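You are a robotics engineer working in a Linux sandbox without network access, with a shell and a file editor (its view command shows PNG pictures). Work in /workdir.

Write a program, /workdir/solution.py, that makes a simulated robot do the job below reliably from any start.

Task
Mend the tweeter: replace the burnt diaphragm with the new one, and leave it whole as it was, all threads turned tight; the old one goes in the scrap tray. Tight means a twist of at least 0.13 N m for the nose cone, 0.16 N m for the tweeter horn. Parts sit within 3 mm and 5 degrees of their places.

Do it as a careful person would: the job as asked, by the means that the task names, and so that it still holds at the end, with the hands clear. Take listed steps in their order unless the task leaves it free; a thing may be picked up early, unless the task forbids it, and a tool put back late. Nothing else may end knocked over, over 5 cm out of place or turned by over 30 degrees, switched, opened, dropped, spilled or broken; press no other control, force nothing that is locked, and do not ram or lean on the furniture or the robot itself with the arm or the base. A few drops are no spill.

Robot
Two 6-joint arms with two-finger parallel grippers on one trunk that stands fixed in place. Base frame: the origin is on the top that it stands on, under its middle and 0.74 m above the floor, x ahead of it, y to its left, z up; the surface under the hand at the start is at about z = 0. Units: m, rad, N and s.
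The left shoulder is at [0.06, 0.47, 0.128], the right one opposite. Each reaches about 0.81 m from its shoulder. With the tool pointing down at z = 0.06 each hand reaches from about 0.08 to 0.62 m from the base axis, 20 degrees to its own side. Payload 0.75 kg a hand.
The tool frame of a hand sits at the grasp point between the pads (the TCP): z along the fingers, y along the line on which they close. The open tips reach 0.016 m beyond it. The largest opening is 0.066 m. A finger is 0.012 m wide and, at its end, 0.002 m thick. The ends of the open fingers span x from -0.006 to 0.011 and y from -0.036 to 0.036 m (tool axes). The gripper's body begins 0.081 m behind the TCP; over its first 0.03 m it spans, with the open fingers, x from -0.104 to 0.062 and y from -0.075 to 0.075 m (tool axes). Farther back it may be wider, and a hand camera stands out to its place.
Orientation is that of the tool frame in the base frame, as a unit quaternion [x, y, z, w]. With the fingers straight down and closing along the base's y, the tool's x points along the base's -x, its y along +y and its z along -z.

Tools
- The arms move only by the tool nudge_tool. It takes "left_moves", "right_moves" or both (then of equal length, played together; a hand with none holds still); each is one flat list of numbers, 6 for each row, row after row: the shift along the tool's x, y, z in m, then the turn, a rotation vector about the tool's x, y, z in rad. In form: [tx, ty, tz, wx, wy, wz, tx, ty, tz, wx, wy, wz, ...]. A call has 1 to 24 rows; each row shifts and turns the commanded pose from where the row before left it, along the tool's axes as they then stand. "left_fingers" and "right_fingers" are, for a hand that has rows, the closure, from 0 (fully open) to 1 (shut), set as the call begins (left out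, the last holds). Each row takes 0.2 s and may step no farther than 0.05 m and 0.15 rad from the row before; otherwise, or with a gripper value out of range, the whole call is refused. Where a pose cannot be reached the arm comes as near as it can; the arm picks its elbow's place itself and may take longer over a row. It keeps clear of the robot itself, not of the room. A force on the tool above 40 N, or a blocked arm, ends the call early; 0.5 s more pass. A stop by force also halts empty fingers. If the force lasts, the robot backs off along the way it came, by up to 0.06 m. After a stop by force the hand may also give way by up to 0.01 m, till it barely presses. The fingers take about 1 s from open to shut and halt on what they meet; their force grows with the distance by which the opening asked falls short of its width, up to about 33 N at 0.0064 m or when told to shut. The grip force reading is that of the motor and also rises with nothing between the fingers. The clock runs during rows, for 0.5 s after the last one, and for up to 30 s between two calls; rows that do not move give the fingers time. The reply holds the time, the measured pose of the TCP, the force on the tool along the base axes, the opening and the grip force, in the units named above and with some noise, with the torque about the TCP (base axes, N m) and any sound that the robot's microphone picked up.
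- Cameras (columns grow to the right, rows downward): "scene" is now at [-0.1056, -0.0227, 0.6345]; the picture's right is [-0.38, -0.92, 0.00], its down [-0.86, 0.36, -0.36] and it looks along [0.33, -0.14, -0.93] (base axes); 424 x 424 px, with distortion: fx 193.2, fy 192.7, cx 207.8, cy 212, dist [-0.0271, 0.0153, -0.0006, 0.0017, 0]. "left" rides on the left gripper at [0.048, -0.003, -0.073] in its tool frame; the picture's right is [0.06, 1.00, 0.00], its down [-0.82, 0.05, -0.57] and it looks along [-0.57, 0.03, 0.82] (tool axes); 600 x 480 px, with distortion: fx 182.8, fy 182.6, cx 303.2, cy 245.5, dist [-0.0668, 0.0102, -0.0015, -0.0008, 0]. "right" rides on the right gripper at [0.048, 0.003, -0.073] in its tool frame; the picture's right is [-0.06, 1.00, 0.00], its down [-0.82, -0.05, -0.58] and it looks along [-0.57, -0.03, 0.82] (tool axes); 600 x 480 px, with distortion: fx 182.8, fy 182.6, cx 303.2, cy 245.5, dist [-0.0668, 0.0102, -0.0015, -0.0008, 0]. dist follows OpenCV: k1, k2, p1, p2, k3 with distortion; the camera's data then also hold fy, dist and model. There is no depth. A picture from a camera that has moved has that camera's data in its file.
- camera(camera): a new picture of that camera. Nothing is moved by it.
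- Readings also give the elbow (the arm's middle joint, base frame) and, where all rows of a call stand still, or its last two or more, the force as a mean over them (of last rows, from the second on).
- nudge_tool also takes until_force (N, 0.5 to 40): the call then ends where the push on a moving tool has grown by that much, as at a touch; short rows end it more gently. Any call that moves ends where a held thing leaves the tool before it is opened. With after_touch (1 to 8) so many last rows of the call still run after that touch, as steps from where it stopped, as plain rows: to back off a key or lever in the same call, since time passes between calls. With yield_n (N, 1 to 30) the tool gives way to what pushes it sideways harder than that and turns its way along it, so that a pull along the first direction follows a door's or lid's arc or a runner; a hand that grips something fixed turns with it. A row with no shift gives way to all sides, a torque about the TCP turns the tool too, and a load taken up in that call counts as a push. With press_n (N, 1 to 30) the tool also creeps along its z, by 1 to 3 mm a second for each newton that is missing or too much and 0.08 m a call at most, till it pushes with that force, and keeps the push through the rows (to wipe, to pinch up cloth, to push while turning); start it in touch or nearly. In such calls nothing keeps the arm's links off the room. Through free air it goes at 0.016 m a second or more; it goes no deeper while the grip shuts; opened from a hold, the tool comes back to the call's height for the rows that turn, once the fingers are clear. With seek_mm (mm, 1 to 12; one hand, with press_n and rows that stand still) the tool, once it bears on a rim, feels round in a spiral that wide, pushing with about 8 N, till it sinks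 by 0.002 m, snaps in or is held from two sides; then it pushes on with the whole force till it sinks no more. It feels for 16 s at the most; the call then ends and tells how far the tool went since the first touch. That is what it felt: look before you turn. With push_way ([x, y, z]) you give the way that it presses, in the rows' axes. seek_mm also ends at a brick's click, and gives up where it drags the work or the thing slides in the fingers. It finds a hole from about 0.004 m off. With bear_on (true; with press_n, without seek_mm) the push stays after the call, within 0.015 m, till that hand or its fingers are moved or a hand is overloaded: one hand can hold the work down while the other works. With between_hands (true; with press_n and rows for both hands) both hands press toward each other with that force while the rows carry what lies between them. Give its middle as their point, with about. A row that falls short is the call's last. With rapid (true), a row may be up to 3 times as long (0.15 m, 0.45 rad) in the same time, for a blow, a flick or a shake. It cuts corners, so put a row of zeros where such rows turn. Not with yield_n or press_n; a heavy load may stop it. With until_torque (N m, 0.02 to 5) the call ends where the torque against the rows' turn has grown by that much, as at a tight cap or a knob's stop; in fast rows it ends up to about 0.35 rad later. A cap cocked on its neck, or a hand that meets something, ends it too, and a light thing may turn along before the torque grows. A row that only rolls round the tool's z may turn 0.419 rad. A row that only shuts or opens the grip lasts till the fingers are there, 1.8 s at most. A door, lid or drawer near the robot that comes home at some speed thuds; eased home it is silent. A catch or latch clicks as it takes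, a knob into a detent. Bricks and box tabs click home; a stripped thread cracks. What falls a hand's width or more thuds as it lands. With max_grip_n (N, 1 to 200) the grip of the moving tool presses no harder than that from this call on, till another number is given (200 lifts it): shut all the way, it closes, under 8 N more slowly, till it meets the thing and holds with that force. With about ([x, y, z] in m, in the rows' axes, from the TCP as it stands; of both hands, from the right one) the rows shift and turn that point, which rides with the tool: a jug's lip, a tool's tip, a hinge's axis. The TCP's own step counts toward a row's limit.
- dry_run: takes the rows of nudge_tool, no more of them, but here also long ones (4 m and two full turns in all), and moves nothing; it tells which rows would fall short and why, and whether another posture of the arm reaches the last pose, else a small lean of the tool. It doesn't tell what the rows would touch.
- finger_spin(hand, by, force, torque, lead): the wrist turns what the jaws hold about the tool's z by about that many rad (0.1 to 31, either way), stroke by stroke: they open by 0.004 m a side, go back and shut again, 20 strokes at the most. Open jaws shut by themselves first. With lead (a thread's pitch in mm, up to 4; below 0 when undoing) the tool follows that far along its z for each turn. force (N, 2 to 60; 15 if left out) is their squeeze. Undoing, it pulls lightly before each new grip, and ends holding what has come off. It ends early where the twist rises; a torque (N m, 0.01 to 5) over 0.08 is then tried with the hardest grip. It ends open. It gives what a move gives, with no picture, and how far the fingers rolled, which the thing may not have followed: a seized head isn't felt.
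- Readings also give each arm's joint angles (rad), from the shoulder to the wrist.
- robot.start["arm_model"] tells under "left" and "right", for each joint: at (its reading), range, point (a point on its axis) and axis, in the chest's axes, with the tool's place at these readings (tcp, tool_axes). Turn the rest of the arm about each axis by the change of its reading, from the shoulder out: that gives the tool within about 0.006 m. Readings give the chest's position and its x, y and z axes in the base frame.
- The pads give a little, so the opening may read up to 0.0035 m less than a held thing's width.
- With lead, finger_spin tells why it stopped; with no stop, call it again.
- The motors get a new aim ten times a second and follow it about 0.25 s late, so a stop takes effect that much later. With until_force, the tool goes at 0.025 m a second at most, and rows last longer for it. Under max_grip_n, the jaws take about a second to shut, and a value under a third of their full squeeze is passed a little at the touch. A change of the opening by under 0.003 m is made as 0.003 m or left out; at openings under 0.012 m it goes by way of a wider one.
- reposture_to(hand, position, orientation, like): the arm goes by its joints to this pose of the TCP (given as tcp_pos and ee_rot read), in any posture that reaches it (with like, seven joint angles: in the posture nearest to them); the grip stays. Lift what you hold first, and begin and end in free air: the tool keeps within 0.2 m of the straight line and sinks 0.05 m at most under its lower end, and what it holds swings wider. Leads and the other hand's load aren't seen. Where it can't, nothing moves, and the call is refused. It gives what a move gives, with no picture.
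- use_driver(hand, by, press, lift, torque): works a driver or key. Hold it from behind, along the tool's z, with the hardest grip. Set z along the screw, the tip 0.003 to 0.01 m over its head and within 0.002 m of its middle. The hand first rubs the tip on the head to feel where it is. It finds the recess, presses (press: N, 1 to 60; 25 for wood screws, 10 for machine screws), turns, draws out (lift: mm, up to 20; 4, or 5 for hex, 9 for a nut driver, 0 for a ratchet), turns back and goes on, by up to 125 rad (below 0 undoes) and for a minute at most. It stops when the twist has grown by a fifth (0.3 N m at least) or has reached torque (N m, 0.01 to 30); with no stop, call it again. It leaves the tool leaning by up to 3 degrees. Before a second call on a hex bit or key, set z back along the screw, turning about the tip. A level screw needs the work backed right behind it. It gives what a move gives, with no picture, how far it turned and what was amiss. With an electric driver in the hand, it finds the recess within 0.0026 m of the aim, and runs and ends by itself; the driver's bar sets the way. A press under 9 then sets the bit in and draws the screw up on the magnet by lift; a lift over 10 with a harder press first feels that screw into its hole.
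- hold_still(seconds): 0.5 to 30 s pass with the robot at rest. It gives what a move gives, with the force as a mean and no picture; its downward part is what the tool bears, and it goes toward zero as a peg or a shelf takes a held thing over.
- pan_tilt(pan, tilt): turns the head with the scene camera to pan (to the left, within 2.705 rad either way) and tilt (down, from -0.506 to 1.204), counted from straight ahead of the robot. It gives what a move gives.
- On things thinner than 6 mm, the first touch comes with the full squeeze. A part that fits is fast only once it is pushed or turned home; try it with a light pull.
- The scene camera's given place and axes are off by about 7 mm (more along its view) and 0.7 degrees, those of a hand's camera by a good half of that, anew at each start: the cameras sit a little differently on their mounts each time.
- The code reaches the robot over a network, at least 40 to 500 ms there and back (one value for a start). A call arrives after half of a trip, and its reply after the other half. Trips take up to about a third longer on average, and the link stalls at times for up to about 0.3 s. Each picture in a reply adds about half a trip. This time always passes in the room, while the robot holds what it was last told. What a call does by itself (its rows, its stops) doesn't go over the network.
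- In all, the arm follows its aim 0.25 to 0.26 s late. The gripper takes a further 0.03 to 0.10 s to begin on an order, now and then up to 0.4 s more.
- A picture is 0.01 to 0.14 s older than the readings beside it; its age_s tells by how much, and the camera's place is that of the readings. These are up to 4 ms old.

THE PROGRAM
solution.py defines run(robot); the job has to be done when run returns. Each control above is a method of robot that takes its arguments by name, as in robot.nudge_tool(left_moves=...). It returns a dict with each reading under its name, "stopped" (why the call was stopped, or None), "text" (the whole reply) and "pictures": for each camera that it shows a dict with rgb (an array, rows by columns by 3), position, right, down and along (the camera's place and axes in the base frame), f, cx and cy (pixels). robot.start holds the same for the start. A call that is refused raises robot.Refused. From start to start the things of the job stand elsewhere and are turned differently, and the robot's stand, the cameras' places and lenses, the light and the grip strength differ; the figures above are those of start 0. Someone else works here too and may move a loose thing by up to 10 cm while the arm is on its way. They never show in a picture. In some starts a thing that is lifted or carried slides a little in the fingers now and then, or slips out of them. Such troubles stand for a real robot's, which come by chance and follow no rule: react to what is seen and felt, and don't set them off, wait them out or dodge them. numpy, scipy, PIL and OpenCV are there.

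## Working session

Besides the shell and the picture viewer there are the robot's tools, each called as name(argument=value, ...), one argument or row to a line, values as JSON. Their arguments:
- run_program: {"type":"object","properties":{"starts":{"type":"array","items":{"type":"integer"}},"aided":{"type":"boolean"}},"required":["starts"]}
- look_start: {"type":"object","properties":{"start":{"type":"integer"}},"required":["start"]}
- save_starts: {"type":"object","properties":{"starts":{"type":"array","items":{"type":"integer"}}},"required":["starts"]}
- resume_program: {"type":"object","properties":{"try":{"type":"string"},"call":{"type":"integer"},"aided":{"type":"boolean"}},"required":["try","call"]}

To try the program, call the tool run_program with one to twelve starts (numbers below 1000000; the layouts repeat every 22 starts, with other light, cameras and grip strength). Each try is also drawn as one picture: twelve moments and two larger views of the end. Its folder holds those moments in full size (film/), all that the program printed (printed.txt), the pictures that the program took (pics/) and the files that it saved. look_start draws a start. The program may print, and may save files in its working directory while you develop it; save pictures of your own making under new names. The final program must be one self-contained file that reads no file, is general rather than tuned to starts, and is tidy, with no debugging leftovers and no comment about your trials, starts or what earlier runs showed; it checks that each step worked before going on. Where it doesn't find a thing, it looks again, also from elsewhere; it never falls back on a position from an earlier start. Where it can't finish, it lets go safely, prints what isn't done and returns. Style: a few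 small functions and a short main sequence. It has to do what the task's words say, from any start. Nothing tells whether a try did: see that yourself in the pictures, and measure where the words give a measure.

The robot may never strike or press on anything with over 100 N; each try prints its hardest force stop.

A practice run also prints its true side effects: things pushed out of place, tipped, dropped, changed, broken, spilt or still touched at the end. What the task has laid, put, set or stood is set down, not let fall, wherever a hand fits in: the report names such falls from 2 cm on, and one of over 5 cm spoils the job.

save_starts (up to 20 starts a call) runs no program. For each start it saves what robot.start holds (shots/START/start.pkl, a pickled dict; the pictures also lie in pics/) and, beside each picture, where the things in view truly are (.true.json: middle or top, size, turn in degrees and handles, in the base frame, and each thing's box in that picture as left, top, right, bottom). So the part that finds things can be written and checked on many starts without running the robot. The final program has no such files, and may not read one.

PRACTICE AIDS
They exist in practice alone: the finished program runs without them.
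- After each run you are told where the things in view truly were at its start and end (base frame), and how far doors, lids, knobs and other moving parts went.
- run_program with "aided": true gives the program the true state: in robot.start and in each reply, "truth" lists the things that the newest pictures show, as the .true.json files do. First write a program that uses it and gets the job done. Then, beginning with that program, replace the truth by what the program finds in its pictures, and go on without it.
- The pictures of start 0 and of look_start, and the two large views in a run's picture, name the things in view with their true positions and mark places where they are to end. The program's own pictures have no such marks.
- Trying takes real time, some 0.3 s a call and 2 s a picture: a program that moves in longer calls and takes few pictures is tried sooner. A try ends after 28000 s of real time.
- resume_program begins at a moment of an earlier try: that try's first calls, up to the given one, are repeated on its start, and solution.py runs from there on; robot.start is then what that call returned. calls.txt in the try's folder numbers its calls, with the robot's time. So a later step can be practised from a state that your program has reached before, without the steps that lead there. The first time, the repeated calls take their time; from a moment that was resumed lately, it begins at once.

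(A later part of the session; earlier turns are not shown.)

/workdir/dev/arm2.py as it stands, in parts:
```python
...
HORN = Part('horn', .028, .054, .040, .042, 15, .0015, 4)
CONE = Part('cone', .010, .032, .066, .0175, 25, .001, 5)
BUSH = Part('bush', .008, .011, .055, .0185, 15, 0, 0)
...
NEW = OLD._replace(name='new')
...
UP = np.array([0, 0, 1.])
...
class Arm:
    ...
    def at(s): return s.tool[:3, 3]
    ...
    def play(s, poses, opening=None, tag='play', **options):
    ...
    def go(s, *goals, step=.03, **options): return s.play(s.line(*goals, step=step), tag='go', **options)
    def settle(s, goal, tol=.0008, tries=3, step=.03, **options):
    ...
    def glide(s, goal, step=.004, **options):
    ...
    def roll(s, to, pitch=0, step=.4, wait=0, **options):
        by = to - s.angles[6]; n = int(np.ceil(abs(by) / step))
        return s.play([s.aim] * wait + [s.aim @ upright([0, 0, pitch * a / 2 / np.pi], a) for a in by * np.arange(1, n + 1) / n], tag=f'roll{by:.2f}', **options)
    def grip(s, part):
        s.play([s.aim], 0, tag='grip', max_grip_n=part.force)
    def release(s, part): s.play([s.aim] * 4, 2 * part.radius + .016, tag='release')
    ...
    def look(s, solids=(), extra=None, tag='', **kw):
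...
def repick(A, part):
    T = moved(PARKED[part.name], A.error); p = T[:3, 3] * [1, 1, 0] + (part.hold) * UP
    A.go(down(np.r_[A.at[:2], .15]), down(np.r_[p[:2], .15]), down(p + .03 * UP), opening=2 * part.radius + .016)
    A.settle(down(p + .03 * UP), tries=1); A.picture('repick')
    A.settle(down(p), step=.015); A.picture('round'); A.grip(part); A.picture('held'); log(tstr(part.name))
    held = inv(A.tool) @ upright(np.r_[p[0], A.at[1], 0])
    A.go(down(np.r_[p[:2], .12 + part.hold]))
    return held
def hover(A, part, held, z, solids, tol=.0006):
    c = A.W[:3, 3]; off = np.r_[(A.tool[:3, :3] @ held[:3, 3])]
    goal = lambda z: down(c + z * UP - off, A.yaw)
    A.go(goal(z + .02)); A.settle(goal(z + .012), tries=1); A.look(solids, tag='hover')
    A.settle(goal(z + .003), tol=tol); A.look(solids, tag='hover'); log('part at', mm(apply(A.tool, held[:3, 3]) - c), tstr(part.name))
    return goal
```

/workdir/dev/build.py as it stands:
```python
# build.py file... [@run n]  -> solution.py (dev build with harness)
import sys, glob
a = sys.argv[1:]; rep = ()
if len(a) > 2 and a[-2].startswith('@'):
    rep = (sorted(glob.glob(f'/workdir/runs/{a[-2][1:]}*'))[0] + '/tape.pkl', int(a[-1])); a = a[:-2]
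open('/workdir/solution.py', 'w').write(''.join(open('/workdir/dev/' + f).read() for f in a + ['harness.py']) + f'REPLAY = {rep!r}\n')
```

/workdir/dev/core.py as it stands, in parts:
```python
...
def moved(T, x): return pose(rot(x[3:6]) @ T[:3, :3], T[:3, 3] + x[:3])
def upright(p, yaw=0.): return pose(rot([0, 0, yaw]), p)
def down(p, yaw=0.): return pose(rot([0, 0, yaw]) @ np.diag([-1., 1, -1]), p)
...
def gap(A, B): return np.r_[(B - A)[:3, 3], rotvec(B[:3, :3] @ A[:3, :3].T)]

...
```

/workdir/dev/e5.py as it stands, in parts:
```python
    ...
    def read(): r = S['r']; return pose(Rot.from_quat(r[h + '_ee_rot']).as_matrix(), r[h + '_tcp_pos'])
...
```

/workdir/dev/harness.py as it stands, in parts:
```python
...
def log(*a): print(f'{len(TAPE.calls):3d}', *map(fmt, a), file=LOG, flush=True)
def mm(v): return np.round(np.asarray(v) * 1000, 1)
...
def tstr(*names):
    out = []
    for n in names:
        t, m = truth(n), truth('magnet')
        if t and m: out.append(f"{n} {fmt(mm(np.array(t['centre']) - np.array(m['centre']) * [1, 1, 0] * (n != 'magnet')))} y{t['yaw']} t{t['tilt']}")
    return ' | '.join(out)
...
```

```bash
cd /workdir; cut -c1-330 runs/014_start1/log.txt | awk '$1>194' | grep -e TRIAL -e RESULT -e wiggle -e seek -e LOOK -e real | sed 's/LOOK hover \(q [0-9.]*\).* at /\1 at /'
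```

```text
198 q 0.61 at [2.7 -1.6 97.8]
199 TRIAL 0 1 0 magnet [162 -55 37] y-87.0 t0 | new [2 0 82] y54.0 t0
200 wiggle t392.5 r p [3.6 1.9 92.3] lag [2.4 1.9 3.8] tilt [0.1 0.9] q6 1.335 F [1 -1.4 9.4] Tz 0.01 w 39.3 10.2  
200 RESULT 0 magnet [162 -55 37] y-87.0 t0 | new [3 1 81] y54.0 t10
204 q 0.6 at [-0.4 0.9 94.8]
205 TRIAL 1 0 1.5 magnet [162 -55 37] y-87.0 t0 | new [-1 1 82] y54.0 t10
206 wiggle t407.9 r p [0.5 -0.2 91] lag [0.3 -1.7 2.5] tilt [0.3 0.5] q6 1.349 F [0.7 -0.4 -1.3] Tz -0.07 w 39.3 9.7  
206 RESULT 1 magnet [162 -55 37] y-87.0 t0 | new [0 -1 79] y54.0 t10
210 q 0.6 at [-1.4 -0.4 98.3]
211 TRIAL 2 -2 0 magnet [162 -55 37] y-87.0 t0 | new [-3 0 82] y54.0 t10
212 wiggle t423.6 r p [-0.3 2.4 93.6] lag [1.5 2.4 5.1] tilt [0.4 0.9] q6 1.347 F [-0.3 -1.5 6] Tz 0.01 w 39.3 10  
212 RESULT 2 magnet [162 -55 37] y-87.0 t0 | new [-1 2 82] y54.0 t9
216 q 0.59 at [-0.1 -3.8 96.9]
217 TRIAL 3 0 -2.5 magnet [162 -55 37] y-87.0 t0 | new [0 -3 83] y54.0 t9
218 wiggle t438.8 r p [0.6 -0.6 84.4] lag [0.4 1.9 -4.1] tilt [-0.1 0.1] q6 1.337 F [0.5 3 -0.5] Tz 0.02 w 39.3 9.3  
218 RESULT 3 magnet [162 -55 37] y-87.0 t0 | new [0 -1 73] y54.0 t9
222 q 0.61 at [2 1.9 99.3]
223 TRIAL 4 2 2 magnet [162 -55 37] y-87.0 t0 | new [1 2 82] y54.0 t9
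224 wiggle t454.8 r p [2.8 2.7 92.5] lag [0.6 0.7 4] tilt [-0.2 0.3] q6 1.325 F [-1.1 -1.5 7] Tz -0.02 w 39.3 9.5  
224 RESULT 4 magnet [162 -55 37] y-87.0 t0 | new [3 2 81] y54.0 t10
228 q 0.61 at [-3.5 0.3 96.5]
229 TRIAL 5 -3 1 magnet [162 -55 37] y-87.0 t0 | new [-5 1 84] y54.0 t10
230 wiggle t470.2 r p [-2.6 2.9 91.9] lag [0.2 1.9 3.4] tilt [0.1 0.7] q6 1.346 F [-0.9 2 7.5] Tz -0.02 w 38.9 10.1  
230 RESULT 5 magnet [162 -55 37] y-87.0 t0 | new [-3 3 81] y51.0 t1
234 q 0.63 at [1.6 -0.2 98.4]
235 TRIAL 6 1 0 magnet [162 -55 37] y-87.0 t0 | new [2 0 84] y51.0 t2
236 seek t492.3 r p [-0.4 0.4 62.2] lag [0 0 0] tilt [0.2 -0] q6 1.344 F [-0.5 1.1 1.5] Tz 0.01 w 38.6 10.1 stopped in row 2 (right hand): it sank and bears again, or is held from two sides; the commanded pose is now the measured one the right tool went since the first touch: [-0.0027, -0.0006, -0.0294] stopped in row 2 (right h
236 RESULT 6 magnet [162 -55 37] y-87.0 t0 | new [0 0 54] y49.0 t8
240 q 0.62 at [-0.8 0 96.6]
241 TRIAL 7 0 1.5 magnet [162 -55 37] y-87.0 t0 | new [0 3 88] y49.0 t7
242 seek t513.3 r p [-0 -1.3 62.2] lag [0 0 0] tilt [0.2 1.2] q6 1.339 F [0.9 2.9 4.1] Tz 0.01 w 38.6 9.7 stopped in row 2 (right hand): it sank and bears again, or is held from two sides; the commanded pose is now the measured one the right tool went since the first touch: [-0.0001, -0.0047, -0.0273] stopped in row 2 (right han
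242 RESULT 7 magnet [162 -55 37] y-87.0 t0 | new [0 -1 56] y47.0 t1
246 q 0.64 at [-3.1 0.6 98]
247 TRIAL 8 -2 0 magnet [162 -55 37] y-87.0 t0 | new [-2 0 87] y46.0 t2
248 seek t544.2 r p [1.2 0.6 62.4] lag [2.1 2.5 -25.5] tilt [-1.2 0.4] q6 1.267 F [-9 -4.1 5.6] Tz 0.09 w 38.3 9.7  the right tool went since the first touch: [0.002, 0.0002, -0.0001]
248 RESULT 8 magnet [162 -55 37] y-87.0 t0 | new [1 0 55] y49.0 t1
252 q 0.25 at [1.3 -3.9 96.8]
253 TRIAL 9 0 -2.5 magnet [170 -60 37] y-87.0 t0 | new [-7 2 89] y46.0 t2
254 seek t562.1 r p [-0.6 -1.3 82.2] lag [0 0 0] tilt [-0 1.1] q6 1.325 F [0.1 -0.7 2.2] Tz -0.01 w 38.3 10.3 stopped in row 2 (right hand): it sank and bears again, or is held from two sides; the commanded pose is now the measured one the right tool went since the first touch: [-0.0018, 0.0004, -0.0057] stopped in row 2 (right 
254 RESULT 9 magnet [170 -60 37] y-87.0 t0 | new [-11 3 78] y48.0 t27
258 q 0.12 at [1.2 2.2 97.5]
259 TRIAL 10 2 2 magnet [170 -60 37] y-87.0 t0 | new [-7 8 92] y48.0 t27
260 seek t582.4 r p [1.3 2.3 67.2] lag [0 0 0] tilt [0.2 1.1] q6 1.326 F [0.4 1.1 2.8] Tz 0 w 38.3 9.9 stopped in row 2 (right hand): it sank and bears again, or is held from two sides; the commanded pose is now the measured one the right tool went since the first touch: [-0.0024, -0.0017, -0.0168] stopped in row 2 (right hand):
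260 RESULT 10 magnet [170 -60 37] y-87.0 t0 | new [-14 6 66] y69.0 t70
264 q 0.24 at [-3.3 0.7 98.5]
265 TRIAL 11 -3 1 magnet [170 -60 37] y-87.0 t0 | new [-18 5 93] y68.0 t70
266 seek t600.5 r p [-1.7 -0.3 62.4] lag [0 0 0] tilt [0.7 0.6] q6 1.361 F [-1 -3.8 0.7] Tz 0.01 w 36.6 9.8 stopped in row 2 (right hand): it sank and bears again, or is held from two sides; the commanded pose is now the measured one the right tool went since the first touch: [0.0011, -0.0016, -0.0058] stopped in row 2 (right ha
266 RESULT 11 magnet [170 -60 37] y-87.0 t0 | new [-15 4 66] y59.0 t64
266 real seconds 393
```

```bash
cd /workdir; python3 - <<'E'
e=open('dev/e8.py').read()
e+='''
    A.play([A.aim] * 2, 0, max_grip_n=30)
    A.aim = A.read
    def G(dx, dy, z): return down(c + [dx * .001, dy * .001, z + .0215])
    def search(goal, amp, zamp):
        end = moved(goal, -A.error); poses = []
        for k in range(21):
            a, ph = amp * (1 - k / 30), k * 2 * np.pi / 5
            poses.append(moved(end, np.r_[a * np.cos(ph), a * np.sin(ph), zamp * np.cos(k * np.pi * 2 / 3), 0, 0, 0]))
        A.play(poses + [end], tag='wiggle')
    for i, (dx, dy) in enumerate([(1, 0), (0, 1.5), (-2, 0), (0, -2), (1.5, 1.5), (-2.5, 1), (2.5, 0)] * 2):
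        A.glide(G(0, 0, .080))
        A.settle(G(dx, dy, .078), tries=2); A.look(bare, tag='hover')
        log('TRIAL', i, dx, dy, tstr('magnet', 'new'))
        search(G(dx, dy, .070), .007 if i < 7 else .008, .003 if i < 7 else .007)
        log('RESULT', i, tstr('magnet', 'new'))
'''
open('dev/e9.py','w').write(e)
E
python3 dev/build.py core.py arm2.py e9.py @013 194
```

```text
(no output)
```

resume_program(
  try="runs/013_start1",
  call=194,
  aided=true,
)

```text
start 1: the program ran to its end; ended at 559 s after 67 calls; force stops 0; side effects: tw dome is still touched; picture: runs/015_start1/film.png
truly, at the start (base frame, m): tweeter magnet middle [0.163, -0.052, 0.037], turned -88.0 degrees; new diaphragm middle [0.089, 0.118, 0.016], turned 59.0 degrees; brass bush middle [0.163, -0.052, 0.06], turned -88.0 degrees; nose cone middle [0.163, -0.052, 0.082], turned -88.0 degrees; tweeter horn middle [0.163, -0.052, 0.067], turned -88.0 degrees; burnt diaphragm middle [0.163, -0.052, 0.047], turned -88.0 degrees; scrap top [0.18, -0.279, 0.004], turned -121.0 degrees; tweeter leaflet middle [0.393, -0.022, 0.133], turned -83.0 degrees; peg board middle [0.171, 0.165, 0.008], turned -94.0 degrees; scrap tray middle [0.18, -0.279, 0.014], turned -121.0 degrees; blue t-shirt middle [0.367, 0.428, 0.044], its own corners (two of the hem, then the upper outer ends) [[0.359, 0.522, 0.003], [0.386, 0.418, 0.002], [0.239, 0.509, 0.012], [0.427, 0.497, 0.001]], the middle of its top edge [0.336, 0.318, 0.005], 12% lying open
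truly, at the end (base frame, m): tweeter magnet middle [0.162, -0.055, 0.037], turned -87.0 degrees; new diaphragm middle [0.166, -0.055, 0.081], turned 52.0 degrees; brass bush middle [0.296, -0.46, 0.006], turned -87.0 degrees; tweeter horn middle [0.377, -0.537, 0.027], turned -116.0 degrees; burnt diaphragm middle [0.177, -0.28, 0.012], turned -81.0 degrees; scrap top [0.18, -0.279, 0.004], turned -121.0 degrees; tweeter leaflet middle [0.393, -0.022, 0.133], turned -83.0 degrees; peg board middle [0.171, 0.165, 0.008], turned -94.0 degrees; scrap tray middle [0.18, -0.279, 0.014], turned -121.0 degrees; blue t-shirt middle [0.367, 0.428, 0.044], its own corners (two of the hem, then the upper outer ends) [[0.359, 0.522, 0.003], [0.386, 0.418, 0.002], [0.239, 0.509, 0.012], [0.427, 0.497, 0.001]], the middle of its top edge [0.336, 0.318, 0.005], 12% lying open
```

```bash
cd /workdir; cut -c1-200 runs/015_start1/log.txt | awk '$1>194' | grep -e TRIAL -e RESULT -e wiggle -e seek -e LOOK -e real | sed 's/LOOK hover \(q [0-9.]*\).* at /\1 at /'
```

```text
199 q 0.62 at [1.1 -0.4 97.5]
199 TRIAL 0 1 0 magnet [162 -55 37] y-87.0 t0 | new [1 -1 83] y54.0 t1
200 wiggle t392.7 r p [0.5 -0.4 91.8] lag [-0.5 -0.4 0.3] tilt [-0.1 0.2] q6 1.339 F [-0.3 -1 -0.2] Tz -0.04 w 38.9 31.1  
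200 RESULT 0 magnet [162 -55 37] y-87.0 t0 | new [0 -1 77] y54.0 t0
204 q 0.6 at [0.5 1.7 99.5]
204 TRIAL 1 0 1.5 magnet [162 -55 37] y-87.0 t0 | new [0 1 85] y54.0 t0
205 wiggle t406.6 r p [-0.6 -0.4 90] lag [-0.6 -1.9 -1.5] tilt [-0.1 -0] q6 1.346 F [0.1 -0.5 -1.1] Tz -0.01 w 38.9 31.5  
205 RESULT 1 magnet [162 -55 37] y-87.0 t0 | new [-1 -1 75] y54.0 t0
209 q 0.62 at [-1.8 0.9 97.9]
209 TRIAL 2 -2 0 magnet [162 -55 37] y-87.0 t0 | new [-2 0 83] y54.0 t0
210 wiggle t420.5 r p [-1.9 -0.2 92.2] lag [0.1 -0.2 0.7] tilt [0.4 0] q6 1.349 F [0 -2.1 -2.2] Tz 0.01 w 38.6 30.3  
210 RESULT 2 magnet [162 -55 37] y-87.0 t0 | new [-1 -1 78] y54.0 t1
214 q 0.64 at [1.2 -1.7 99]
214 TRIAL 3 0 -2 magnet [162 -55 37] y-87.0 t0 | new [1 -2 85] y54.0 t0
215 wiggle t434.5 r p [-0.5 -1.5 92.4] lag [-0.5 0.5 0.9] tilt [0 0.4] q6 1.342 F [-0.5 0.1 -1.8] Tz 0.07 w 38.6 30.2  
215 RESULT 3 magnet [162 -55 37] y-87.0 t0 | new [-1 -1 78] y54.0 t0
219 q 0.63 at [1.3 1.5 99.5]
219 TRIAL 4 1.5 1.5 magnet [162 -55 37] y-87.0 t0 | new [1 1 85] y53.0 t0
220 wiggle t448.4 r p [1.5 1.8 96.5] lag [-0 0.3 5] tilt [0.5 0.8] q6 1.34 F [-0.9 -2.9 2.4] Tz -0.01 w 38.6 30.1  
220 RESULT 4 magnet [162 -55 37] y-87.0 t0 | new [2 2 82] y54.0 t1
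223 q 0.61 at [-2.5 0.7 99.3]
223 TRIAL 5 -2.5 1 magnet [162 -55 37] y-87.0 t0 | new [-2 0 85] y53.0 t0
224 wiggle t458.6 r p [-1.8 -0.3 89.7] lag [0.7 -1.3 -1.8] tilt [0.5 -0.1] q6 1.347 F [0 -0.5 -1.7] Tz -0.04 w 38.6 31.1  
224 RESULT 5 magnet [162 -55 37] y-87.0 t0 | new [-1 -1 75] y54.0 t0
228 q 0.61 at [3.1 0.4 99.7]
228 TRIAL 6 2.5 0 magnet [162 -55 37] y-87.0 t0 | new [3 0 85] y53.0 t0
229 wiggle t472.5 r p [2.7 0.3 96.3] lag [0.2 0.3 4.8] tilt [0.2 1.1] q6 1.333 F [-1.1 -1 1.3] Tz 0.03 w 38.6 30.4  
229 RESULT 6 magnet [162 -55 37] y-87.0 t0 | new [3 0 82] y53.0 t1
233 q 0.63 at [1.8 -0.3 98.7]
233 TRIAL 7 1 0 magnet [162 -55 37] y-87.0 t0 | new [2 -1 84] y53.0 t0
234 wiggle t486.2 r p [-0.1 -0.4 90.8] lag [-1.1 -0.4 -0.7] tilt [-0.2 -0.1] q6 1.34 F [-0.4 0 -1.5] Tz 0.02 w 38.6 30.5  
234 RESULT 7 magnet [162 -55 37] y-87.0 t0 | new [0 -1 76] y53.0 t0
238 q 0.62 at [-0.2 1.2 100.3]
238 TRIAL 8 0 1.5 magnet [162 -55 37] y-87.0 t0 | new [0 1 86] y53.0 t0
239 wiggle t500.1 r p [-0.6 -0.3 88.9] lag [-0.6 -1.8 -2.6] tilt [0.1 -0.1] q6 1.34 F [-0.9 -1.8 -0.8] Tz -0.03 w 38.6 30.5  
239 RESULT 8 magnet [162 -55 37] y-87.0 t0 | new [0 -1 74] y53.0 t0
242 q 0.62 at [-1.6 -0.3 97.8]
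242 TRIAL 9 -2 0 magnet [162 -55 37] y-87.0 t0 | new [-1 -1 83] y53.0 t0
243 wiggle t510.8 r p [-1.2 -0.7 91.2] lag [0.8 -0.7 -0.3] tilt [0.2 0] q6 1.349 F [-0.6 -2.8 -2.7] Tz -0.02 w 38.6 30.4  
243 RESULT 9 magnet [162 -55 37] y-87.0 t0 | new [-1 -1 77] y53.0 t0
246 q 0.61 at [-0.2 -1.7 99.9]
246 TRIAL 10 0 -2 magnet [162 -55 37] y-87.0 t0 | new [0 -2 86] y53.0 t0
247 wiggle t521.2 r p [-0.2 -1.1 91.2] lag [-0.2 0.9 -0.3] tilt [0.2 0.4] q6 1.349 F [-0.9 -0.2 -2.8] Tz 0.02 w 38.6 30.6  
247 RESULT 10 magnet [162 -56 37] y-87.0 t0 | new [0 -1 77] y53.0 t0
250 q 0.61 at [0.9 1.8 100]
250 TRIAL 11 1.5 1.5 magnet [162 -56 37] y-87.0 t0 | new [1 2 85] y53.0 t0
251 wiggle t531.6 r p [3.8 2.4 96] lag [2.3 0.9 4.5] tilt [0.3 0.8] q6 1.333 F [0.2 -0.8 3.9] Tz 0.03 w 38.6 30.6  
251 RESULT 11 magnet [162 -56 37] y-87.0 t0 | new [4 3 81] y53.0 t1
255 q 0.6 at [-3.2 -0.2 99.2]
255 TRIAL 12 -2.5 1 magnet [162 -56 37] y-87.0 t0 | new [-3 0 85] y52.0 t1
256 wiggle t545.4 r p [-1.6 0.4 89.7] lag [0.9 -0.6 -1.8] tilt [0.3 0.1] q6 1.347 F [0.3 -1.2 -2.4] Tz -0.01 w 38.6 30.2  
256 RESULT 12 magnet [162 -56 37] y-87.0 t0 | new [-1 1 75] y53.0 t0
260 q 0.63 at [2 -0.8 98.1]
260 TRIAL 13 2.5 0 magnet [162 -56 37] y-87.0 t0 | new [2 0 84] y53.0 t1
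261 wiggle t559.3 r p [3.5 0.2 95.8] lag [1 0.2 4.3] tilt [0.5 0.5] q6 1.349 F [-1 -3.1 1.1] Tz 0 w 38.6 30  
261 RESULT 13 magnet [162 -55 37] y-87.0 t0 | new [4 0 81] y52.0 t1
261 real seconds 259
```

```bash
cd /workdir
cat >> dev/arm2.py <<'E'
def search(A, goal, amp=.007, zamp=.003):
    end = moved(goal, -A.error); poses = []
    for k in range(21):
        a, ph = amp * (1 - k / 30), k * 2 * np.pi / 5
        poses.append(moved(end, np.r_[a * np.cos(ph), a * np.sin(ph), zamp * np.cos(k * np.pi * 2 / 3), 0, 0, 0]))
    A.play(poses + [end], tag='search')
def insert(A, part, held, top, solids):
    goal = hover(A, part, held, top + .001, solids, .001)
    for d in ([0, 0], [.002, 0], [-.002, 0], [0, .002], [0, -.002]):
        g = moved(goal(top - .004), np.r_[d, 0, 0, 0, 0])
        search(A, g); log(tstr('magnet', part.name))
        if A.at[2] < g[2, 3] + .0025: return goal
        A.settle(moved(goal(top + .004), np.r_[d, 0, 0, 0, 0]), tries=1)
    return goal
def seat(A, part, goal, solids):
    xy = A.at[:2]; z = goal(part.seat)[2, 3]
    while A.at[2] > z + .008:
        A.glide(down(np.r_[xy, max(z + .003, A.at[2] - .014)], A.yaw)); log(tstr('magnet', part.name))
    search(A, down(np.r_[xy, z - .003], A.yaw), .005); A.look(solids, tag='seated'); log(tstr('magnet', part.name))
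    A.release(part); log(tstr('magnet', part.name))
    A.go(down(np.r_[xy, .12], A.yaw), step=.015); A.look(solids, tag='left'); log(tstr('magnet', part.name))
E
python3 - <<'E'
e=open('/workdir/dev/e8.py').read()
e+='''
    A.play([A.aim] * 2, 0, max_grip_n=25)
    held[:3, 3] = [0, 0, .0218]
    seat(A, NEW, lambda z: down(c + (z + .0218) * UP), stack)
    B, C = BUSH._replace(force=25), CONE._replace(force=30)
    held = repick(A, B); goal = insert(A, B, held, .074, stack); seat(A, B, goal, stack)
    held = repick(A, C)
    A.roll(-2.85)
    goal = insert(A, C, held, .074, stack); A.look(stack, tag='on stud')
    for i in range(4):
        A.roll(2.85, C.pitch); log(tstr('magnet', 'cone'))
        A.roll(-2.85, wait=3, opening=.036); A.look(stack, tag='stroke'); log(tstr('magnet', 'cone'))
        A.grip(C)
'''
open('/workdir/dev/e10.py','w').write(e)
E
python3 dev/build.py core.py arm2.py e10.py @013 194
```

```text
(no output)
```

resume_program(
  try="runs/013_start1",
  call=194,
  aided=true,
)

```text
start 1: the program ran to its end; ended at 517 s after 62 calls; force stops 0; side effects: tw bullet is still touched; picture: runs/016_start1/film.png
truly, at the start (base frame, m): tweeter magnet middle [0.163, -0.052, 0.037], turned -88.0 degrees; new diaphragm middle [0.089, 0.118, 0.016], turned 59.0 degrees; brass bush middle [0.163, -0.052, 0.06], turned -88.0 degrees; nose cone middle [0.163, -0.052, 0.082], turned -88.0 degrees; tweeter horn middle [0.163, -0.052, 0.067], turned -88.0 degrees; burnt diaphragm middle [0.163, -0.052, 0.047], turned -88.0 degrees; scrap top [0.18, -0.279, 0.004], turned -121.0 degrees; tweeter leaflet middle [0.393, -0.022, 0.133], turned -83.0 degrees; peg board middle [0.171, 0.165, 0.008], turned -94.0 degrees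; scrap tray middle [0.18, -0.279, 0.014], turned -121.0 degrees; blue t-shirt middle [0.367, 0.428, 0.044], its own corners (two of the hem, then the upper outer ends) [[0.359, 0.522, 0.003], [0.386, 0.418, 0.002], [0.239, 0.509, 0.012], [0.427, 0.497, 0.001]], the middle of its top edge [0.336, 0.318, 0.005], 12% lying open
truly, at the end (base frame, m): tweeter magnet middle [0.161, -0.056, 0.037], turned -88.0 degrees; new diaphragm middle [0.162, -0.055, 0.048], turned 54.0 degrees; brass bush middle [0.162, -0.055, 0.061], turned -88.0 degrees; nose cone middle [0.161, -0.056, 0.083], turned -125.0 degrees; tweeter horn middle [0.377, -0.537, 0.027], turned -116.0 degrees; burnt diaphragm middle [0.177, -0.28, 0.012], turned -81.0 degrees; scrap top [0.18, -0.279, 0.004], turned -121.0 degrees; tweeter leaflet middle [0.393, -0.022, 0.133], turned -83.0 degrees; peg board middle [0.171, 0.165, 0.008], turned -94.0 degrees; scrap tray middle [0.18, -0.279, 0.014], turned -121.0 degrees; blue t-shirt middle [0.367, 0.428, 0.044], its own corners (two of the hem, then the upper outer ends) [[0.359, 0.522, 0.003], [0.386, 0.418, 0.002], [0.239, 0.509, 0.012], [0.427, 0.497, 0.001]], the middle of its top edge [0.336, 0.318, 0.005], 12% lying open
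```

```bash
cd /workdir; cut -c1-170 runs/016_start1/log.txt | awk '$1>194 || $1 !~ /^[0-9]/' | sed 's/\(LOOK .* q [0-9.]*\).* at /\1 at /'
```

```text
195 play t378.1 r p [-0.2 -0.6 85.9] lag [0.1 -0.8 -4.9] tilt [-0.9 -0.6] q6 1.328 F [-0.7 -1.5 -0.6] Tz -0.06 w 38.9 21.9  
196 glide t379.8 r p [0.2 -0.7 68.1] lag [1.6 1.5 1.8] tilt [-0.4 -0.4] q6 1.333 F [0 1.9 4.2] Tz 0 w 38.9 21.6  
196 magnet [162 -55 37] y-87.0 t0 | new [0 -1 54] y55.0 t1
197 search t384.9 r p [0 0.3 62] lag [0.2 0.9 3.2] tilt [-0.3 0.5] q6 1.337 F [0.2 -0.2 9.6] Tz 0.01 w 38.9 22.3  
198 LOOK seated q 0.59 at [0.4 0.7 61.5]
198 magnet [162 -55 37] y-87.0 t0 | new [0 0 48] y54.0 t0
199 release t387.8 r p [0.6 1.3 61.5] lag [0.4 1.5 3.2] tilt [-0.5 0.6] q6 1.337 F [0.2 -1.3 -0.1] Tz 0.04 w 56.1 0.1  
199 magnet [162 -55 37] y-87.0 t0 | new [0 0 48] y54.0 t0
200 go t389.5 r p [1.1 -3.3 106] lag [1.3 -2.7 -14] tilt [-0.6 -1.6] q6 1.339 F [0.3 0.2 -3.2] Tz 0.07 w 56.1 0.1  
201 LOOK left q 0.71 at [0.6 -3.9 107.2]
201 magnet [162 -55 37] y-87.0 t0 | new [0 0 48] y54.0 t0
202 go t394.5 r p [135.4 -405.3 46.2] lag [-2.4 1.6 -2.3] tilt [-0.5 0.5] q6 0.03 F [0.9 0.8 1.6] Tz -0.03 w 31.7 0  
203 settle t398.0 r p [133.6 -405.7 42.8] lag [-4.2 1.2 -5.7] tilt [-1.2 0.5] q6 0.026 F [0.2 0.2 0.3] Tz 0.08 w 31.7 0  
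205 settle t402.1 r p [139.1 -406.5 19.8] lag [1.3 0.4 1.3] tilt [-0.1 0.3] q6 0.021 F [3 1.2 -1.2] Tz -0.04 w 31.7 0.1  
206 settle t405.6 r p [136.8 -407.3 18.4] lag [-1 -0.4 -0.1] tilt [0.1 -0.1] q6 0.035 F [2 -1 -1.1] Tz -0.02 w 31.7 0.1  
207 settle t409.1 r p [138.2 -406.4 18.3] lag [0.4 0.5 -0.2] tilt [0.3 0] q6 0.023 F [-0.1 -0.1 0.2] Tz 0 w 31.7 0.1  
209 grip t411.0 r p [138.8 -407.4 18.3] lag [0.6 -1 0] tilt [0.5 -0.2] q6 0.03 F [2 -1.8 0.3] Tz 0.06 w 14.9 21.1  
210 bush [134 -406 6] y-87.0 t0
211 go t413.0 r p [135.6 -407.1 132.6] lag [-2.2 -0.2 -5.9] tilt [-0.6 -0.1] q6 0.037 F [0 -0.3 -4.1] Tz 0.1 w 14.9 21.8  
212 go t416.7 r p [3.4 -5.8 104] lag [2.1 -5.7 -9.3] tilt [0.4 -1.3] q6 1.34 F [-1.3 -5.8 -0.9] Tz 0.03 w 14.9 22.1  
213 settle t420.2 r p [3 -2.8 95.4] lag [1.7 -2.7 -9.9] tilt [0.4 -1.6] q6 1.344 F [0.6 1.7 -0.3] Tz 0.03 w 14.9 22  
214 LOOK hover q 0.72 at [3.1 -2.5 94.9]
215 settle t424.1 r p [1.4 -0.6 95.8] lag [0 -0.5 -0.4] tilt [0.2 -0.1] q6 1.344 F [0 0.6 -0.1] Tz 0.01 w 14.9 21.7  
216 LOOK hover q 0.76 at [1.1 -0.8 95.8]
216 part at [0 -0.7 77.5] bush [-1 -1 83] y-88.0 t1
217 search t429.5 r p [1.3 0.1 87.9] lag [-0 0.2 -0.4] tilt [-0.1 0.1] q6 1.337 F [-0.5 -0.2 -1] Tz -0.04 w 14.9 21.7  
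217 magnet [162 -55 37] y-87.0 t0 | bush [-1 0 75] y-87.0 t0
218 glide t431.0 r p [1.7 0.9 78.5] lag [1.2 2.4 7.8] tilt [-0 0.4] q6 1.337 F [-0.6 0.9 3] Tz 0 w 14.9 21.2  
218 magnet [162 -55 37] y-87.0 t0 | bush [0 1 66] y-87.0 t0
219 search t436.1 r p [1.9 0.5 73.4] lag [0.6 0.4 3.1] tilt [-0 0.4] q6 1.337 F [-1 -0.8 1.7] Tz 0 w 14.9 21.7  
220 LOOK seated q 0.65 at [1.8 0.9 73.2]
220 magnet [162 -55 37] y-87.0 t0 | bush [0 0 61] y-87.0 t0
221 release t438.1 r p [1.6 0.5 73.3] lag [0.4 0 3.2] tilt [-0.1 0.1] q6 1.337 F [-0.7 -4.3 -0.6] Tz 0.03 w 32 0  
221 magnet [162 -55 37] y-87.0 t0 | bush [0 0 61] y-87.0 t0
222 go t439.6 r p [1.1 -1.1 113.6] lag [-0.2 -1.3 -6.4] tilt [-0.4 -0.8] q6 1.337 F [0.1 0.2 -3.7] Tz 0.01 w 32 0  
223 LOOK left q 0.79 at [1.3 -1.4 114.3]
223 magnet [162 -55 37] y-87.0 t0 | bush [0 0 61] y-87.0 t0
224 go t444.7 r p [216.7 -381.2 48.1] lag [0.9 4.7 0.6] tilt [-0.1 1.4] q6 0.075 F [1.8 0.9 2.4] Tz -0.05 w 36 0  
225 settle t448.1 r p [214.4 -381 43.2] lag [-1.4 4.9 -4.3] tilt [-0.9 1.4] q6 0.07 F [0 -0.6 0] Tz 0.04 w 36 0.1  
227 settle t452.2 r p [215.1 -385.2 17.2] lag [-0.7 0.7 -0.3] tilt [-0.2 0.1] q6 0.091 F [1.2 -0.5 0.1] Tz -0.01 w 36 0.1  
228 settle t455.7 r p [216 -386.1 18.2] lag [0.2 -0.2 0.7] tilt [-0.1 0.1] q6 0.087 F [-0.7 0.5 0.8] Tz -0.03 w 36 0.1  
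230 grip t457.3 r p [217.8 -386.1 18.2] lag [1.8 0 0] tilt [0.4 0.2] q6 0.087 F [3.3 -0.5 0.8] Tz 0.02 w 18.8 33.2  
231 cone [212 -384 16] y-143.0 t0
232 go t459.1 r p [211.9 -386.7 131.7] lag [-3.9 -0.8 -5.8] tilt [-0.6 0.1] q6 0.094 F [0.4 -1.1 -2.7] Tz 0.03 w 18.8 32.7  
233 roll-2.94 t461.4 r p [213.2 -387.2 134.3] lag [-2.6 -1.3 -3.2] tilt [-0.3 -0.3] q6 -2.826 F [-2 -0.3 -2.8] Tz -0.05 w 18.5 33  
234 go t465.1 r p [1.2 -4.5 104.9] lag [3.2 -5 -8.3] tilt [1.2 -1.2] q6 -1.571 F [-0.8 -6.4 -1.1] Tz 0.05 w 18.5 33.4  
235 settle t468.6 r p [1 -1.6 95.4] lag [3 -2.1 -9.8] tilt [1.2 -1.5] q6 -1.566 F [-0.2 1.4 -0.9] Tz 0.02 w 18.5 32.8  
236 LOOK hover q 0.85 at [2.3 -2.2 94.9]
237 settle t472.4 r p [-2.6 -0.1 96.1] lag [-0.6 -0.5 -0.1] tilt [-0.2 -0.2] q6 -1.573 F [0.9 3.1 -0.5] Tz 0 w 18.5 33.3  
238 LOOK hover q 0.87 at [-2.9 -0 96.2]
238 part at [-0.8 -0.5 78] cone [-1 -1 94] y21.0 t0
239 search t477.9 r p [-2.2 -0 88] lag [-0.2 -0.5 -0.2] tilt [0.1 0.3] q6 -1.574 F [0.2 -1.2 -2] Tz 0.05 w 18.5 32.8  
239 magnet [162 -55 37] y-87.0 t0 | cone [0 0 86] y20.0 t0
240 LOOK on stud q 0.86 at [-1.9 0.2 88.1]
241 roll4.42 t481.4 r p [1.1 -3.1 87.6] lag [2.8 -3.8 -0] tilt [-0.3 -0.6] q6 2.838 F [-0.6 -4.9 2.2] Tz 0.1 w 18.5 32.6  
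241 magnet [161 -55 37] y-88.0 t0 | cone [0 0 85] y126.0 t0
242 roll-5.69 t486.0 r p [-0.5 -0.5 87.9] lag [1.2 -1.2 0.3] tilt [-0 0.1] q6 -2.827 F [-0.5 -2.1 -1.6] Tz -0.07 w 35.6 0.1  
243 LOOK stroke q 0.82 at [-0.6 0.7 88.1]
243 magnet [161 -55 37] y-88.0 t0 | cone [0 0 85] y126.0 t0
244 grip t487.6 r p [0.3 0.5 88.4] lag [2.1 -1.4 0.6] tilt [0.3 -0.6] q6 -2.831 F [0.6 -0.6 0.8] Tz -0.08 w 18.2 33  
245 roll5.68 t491.3 r p [0.7 0.2 87.5] lag [2.5 -1.7 0.6] tilt [0.3 -0.5] q6 2.822 F [0 -1.6 0.9] Tz 0.11 w 18.2 33.1  
245 magnet [161 -56 37] y-88.0 t0 | cone [0 0 84] y162.0 t0
246 roll-5.67 t495.9 r p [0.3 2 87.3] lag [2.1 0.1 0.4] tilt [0.4 0] q6 -2.826 F [-0.5 -2.9 -0.7] Tz -0.07 w 36.3 0.2  
247 LOOK stroke q 0.82 at [-0.1 2.3 87.3]
247 magnet [161 -56 37] y-88.0 t0 | cone [0 0 84] y162.0 t0
248 grip t497.5 r p [1.3 2.7 87.4] lag [3.5 0.5 0.5] tilt [0.7 -0.1] q6 -2.827 F [1.4 3.2 0.7] Tz -0.08 w 18.5 32.6  
249 roll5.68 t501.2 r p [-0 2.9 86.4] lag [2.2 0.7 0.4] tilt [0.6 -0] q6 2.831 F [1.3 2.6 1.7] Tz 0.05 w 18.5 32.9  
249 magnet [161 -56 37] y-88.0 t0 | cone [0 0 83] y-161.0 t0
250 roll-5.68 t505.7 r p [-0.8 3.3 86.3] lag [1.4 1.1 0.3] tilt [0.5 0] q6 -2.826 F [1.3 1.7 1.2] Tz -0.08 w 35.6 0.1  
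251 LOOK stroke q 0.81 at [-0.7 3.2 86.1]
251 magnet [161 -56 37] y-88.0 t0 | cone [0 0 83] y-162.0 t0
252 grip t507.3 r p [0.7 1.9 86] lag [2.8 -0.2 0.2] tilt [0.5 -0.1] q6 -2.829 F [0.4 -3.2 -0.2] Tz -0.07 w 18.8 33.1  
253 roll5.68 t511.0 r p [0.1 1.7 85.3] lag [2.2 -0.4 0.4] tilt [0.6 -0.1] q6 2.822 F [1 -4.1 -0.5] Tz 0.08 w 18.8 33.1  
253 magnet [161 -56 37] y-88.0 t0 | cone [0 0 83] y-125.0 t0
254 roll-5.67 t515.6 r p [-0.2 2.7 85.2] lag [1.9 0.6 0.3] tilt [0.5 0.1] q6 -2.819 F [-0.7 -3.1 0.4] Tz 0 w 36 0  
255 LOOK stroke q 0.79 at [-0.2 2.6 85.2]
255 magnet [161 -56 37] y-88.0 t0 | cone [0 0 83] y-125.0 t0
256 grip t517.2 r p [0.7 2.1 85.2] lag [2.8 0.1 0.3] tilt [0.6 -0.1] q6 -2.826 F [0.4 -1.5 1.1] Tz -0.09 w 18.8 32.8  
256 real seconds 224
```

```bash
cd /workdir; python3 - <<'E'
e=open('/workdir/dev/e10.py').read()
e+='''
    def creep(part, limit):
        for i in range(50):
            if A.angles[6] > 2.8:
                A.roll(-1., wait=3, opening=2 * part.radius + .016); A.grip(part)
            A.play([A.aim @ upright([0, 0, 0], a) for a in (.05, .1)] + [A.aim @ upright([0, 0, 0], .1)] * 2 if abs(A.reply['right_wrist_torque'][2]) < .15 else [A.aim @ upright([0, 0, 0], .03)] * 3, tag='creep')
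            log('lag', mm(gap(A.read, A.aim)[5]), tstr('magnet', part.name))
            if abs(A.reply['right_wrist_torque'][2]) > limit or abs(gap(A.read, A.aim)[5]) > .12: break
    A.roll(1.5, C.pitch, until_torque=.1); log(tstr('magnet', 'cone'))
    creep(C, .42)
    A.release(C); log(tstr('magnet', 'cone'))
    A.go(down(c + .15 * UP, A.yaw), step=.015); A.roll(A.angles[0])
    H = HORN._replace(force=25)
    held = repick(A, H)
    goal = hover(A, H, held, .1, horn, .001)
    A.roll(-2.85); A.settle(goal(.1), tries=1); pic = A.look(horn, tag='rolled')
    A.glide(goal(.080)); log(tstr('magnet', 'horn')); A.glide(goal(.060)); log(tstr('magnet', 'horn'))
    A.settle(goal(.058), tries=1); A.look(horn, tag='low'); log(tstr('magnet', 'horn'))
    A.glide(goal(.048)); log(tstr('magnet', 'horn'))
    search(A, goal(.042)); A.look(horn, tag='on collar'); log(tstr('magnet', 'horn'))
    for i in range(3):
        A.roll(2.85, H.pitch, until_torque=.15); log(tstr('magnet', 'horn'))
        A.roll(-2.85, wait=3, opening=.066); A.look(horn, tag='stroke'); log(tstr('magnet', 'horn'))
        A.grip(H)
    A.roll(2.85, H.pitch, step=.15, until_torque=.15); log(tstr('magnet', 'horn'))
    creep(H, .5)
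    A.release(H); A.go(down(c + .15 * UP, A.yaw), step=.015); A.look(horn); log(tstr('magnet', 'horn', 'cone', 'bush', 'new'))
'''
open('/workdir/dev/e11.py','w').write(e)
E
python3 dev/build.py core.py arm2.py e11.py @016 256
```

```text
(no output)
```

resume_program(
  try="runs/016_start1",
  call=256,
  aided=true,
)

```text
start 1: the program ran to its end; ended at 794 s after 152 calls; force stops 2, the hardest at 46 N; side effects: none; picture: runs/017_start1/film.png
truly, at the start (base frame, m): tweeter magnet middle [0.163, -0.052, 0.037], turned -88.0 degrees; new diaphragm middle [0.089, 0.118, 0.016], turned 59.0 degrees; brass bush middle [0.163, -0.052, 0.06], turned -88.0 degrees; nose cone middle [0.163, -0.052, 0.082], turned -88.0 degrees; tweeter horn middle [0.163, -0.052, 0.067], turned -88.0 degrees; burnt diaphragm middle [0.163, -0.052, 0.047], turned -88.0 degrees; scrap top [0.18, -0.279, 0.004], turned -121.0 degrees; tweeter leaflet middle [0.393, -0.022, 0.133], turned -83.0 degrees; peg board middle [0.171, 0.165, 0.008], turned -94.0 degrees; scrap tray middle [0.18, -0.279, 0.014], turned -121.0 degrees; blue t-shirt middle [0.367, 0.428, 0.044], its own corners (two of the hem, then the upper outer ends) [[0.359, 0.522, 0.003], [0.386, 0.418, 0.002], [0.239, 0.509, 0.012], [0.427, 0.497, 0.001]], the middle of its top edge [0.336, 0.318, 0.005], 12% lying open
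truly, at the end (base frame, m): tweeter magnet middle [0.197, -0.045, 0.037], turned -83.0 degrees; new diaphragm middle [0.197, -0.045, 0.047], turned 58.0 degrees; nose cone middle [0.197, -0.045, 0.082], turned 150.0 degrees; tweeter horn middle [0.197, -0.045, 0.072], turned 137.0 degrees; burnt diaphragm middle [0.177, -0.28, 0.012], turned -81.0 degrees; scrap top [0.18, -0.279, 0.004], turned -121.0 degrees; tweeter leaflet middle [0.393, -0.022, 0.133], turned -83.0 degrees; peg board middle [0.171, 0.165, 0.008], turned -94.0 degrees; blue t-shirt middle [0.367, 0.428, 0.044], its own corners (two of the hem, then the upper outer ends) [[0.359, 0.522, 0.003], [0.386, 0.418, 0.002], [0.239, 0.509, 0.012], [0.427, 0.497, 0.001]], the middle of its top edge [0.336, 0.318, 0.005], 12% lying open; scrap tray middle [0.18, -0.279, 0.014], turned -121.0 degrees
```

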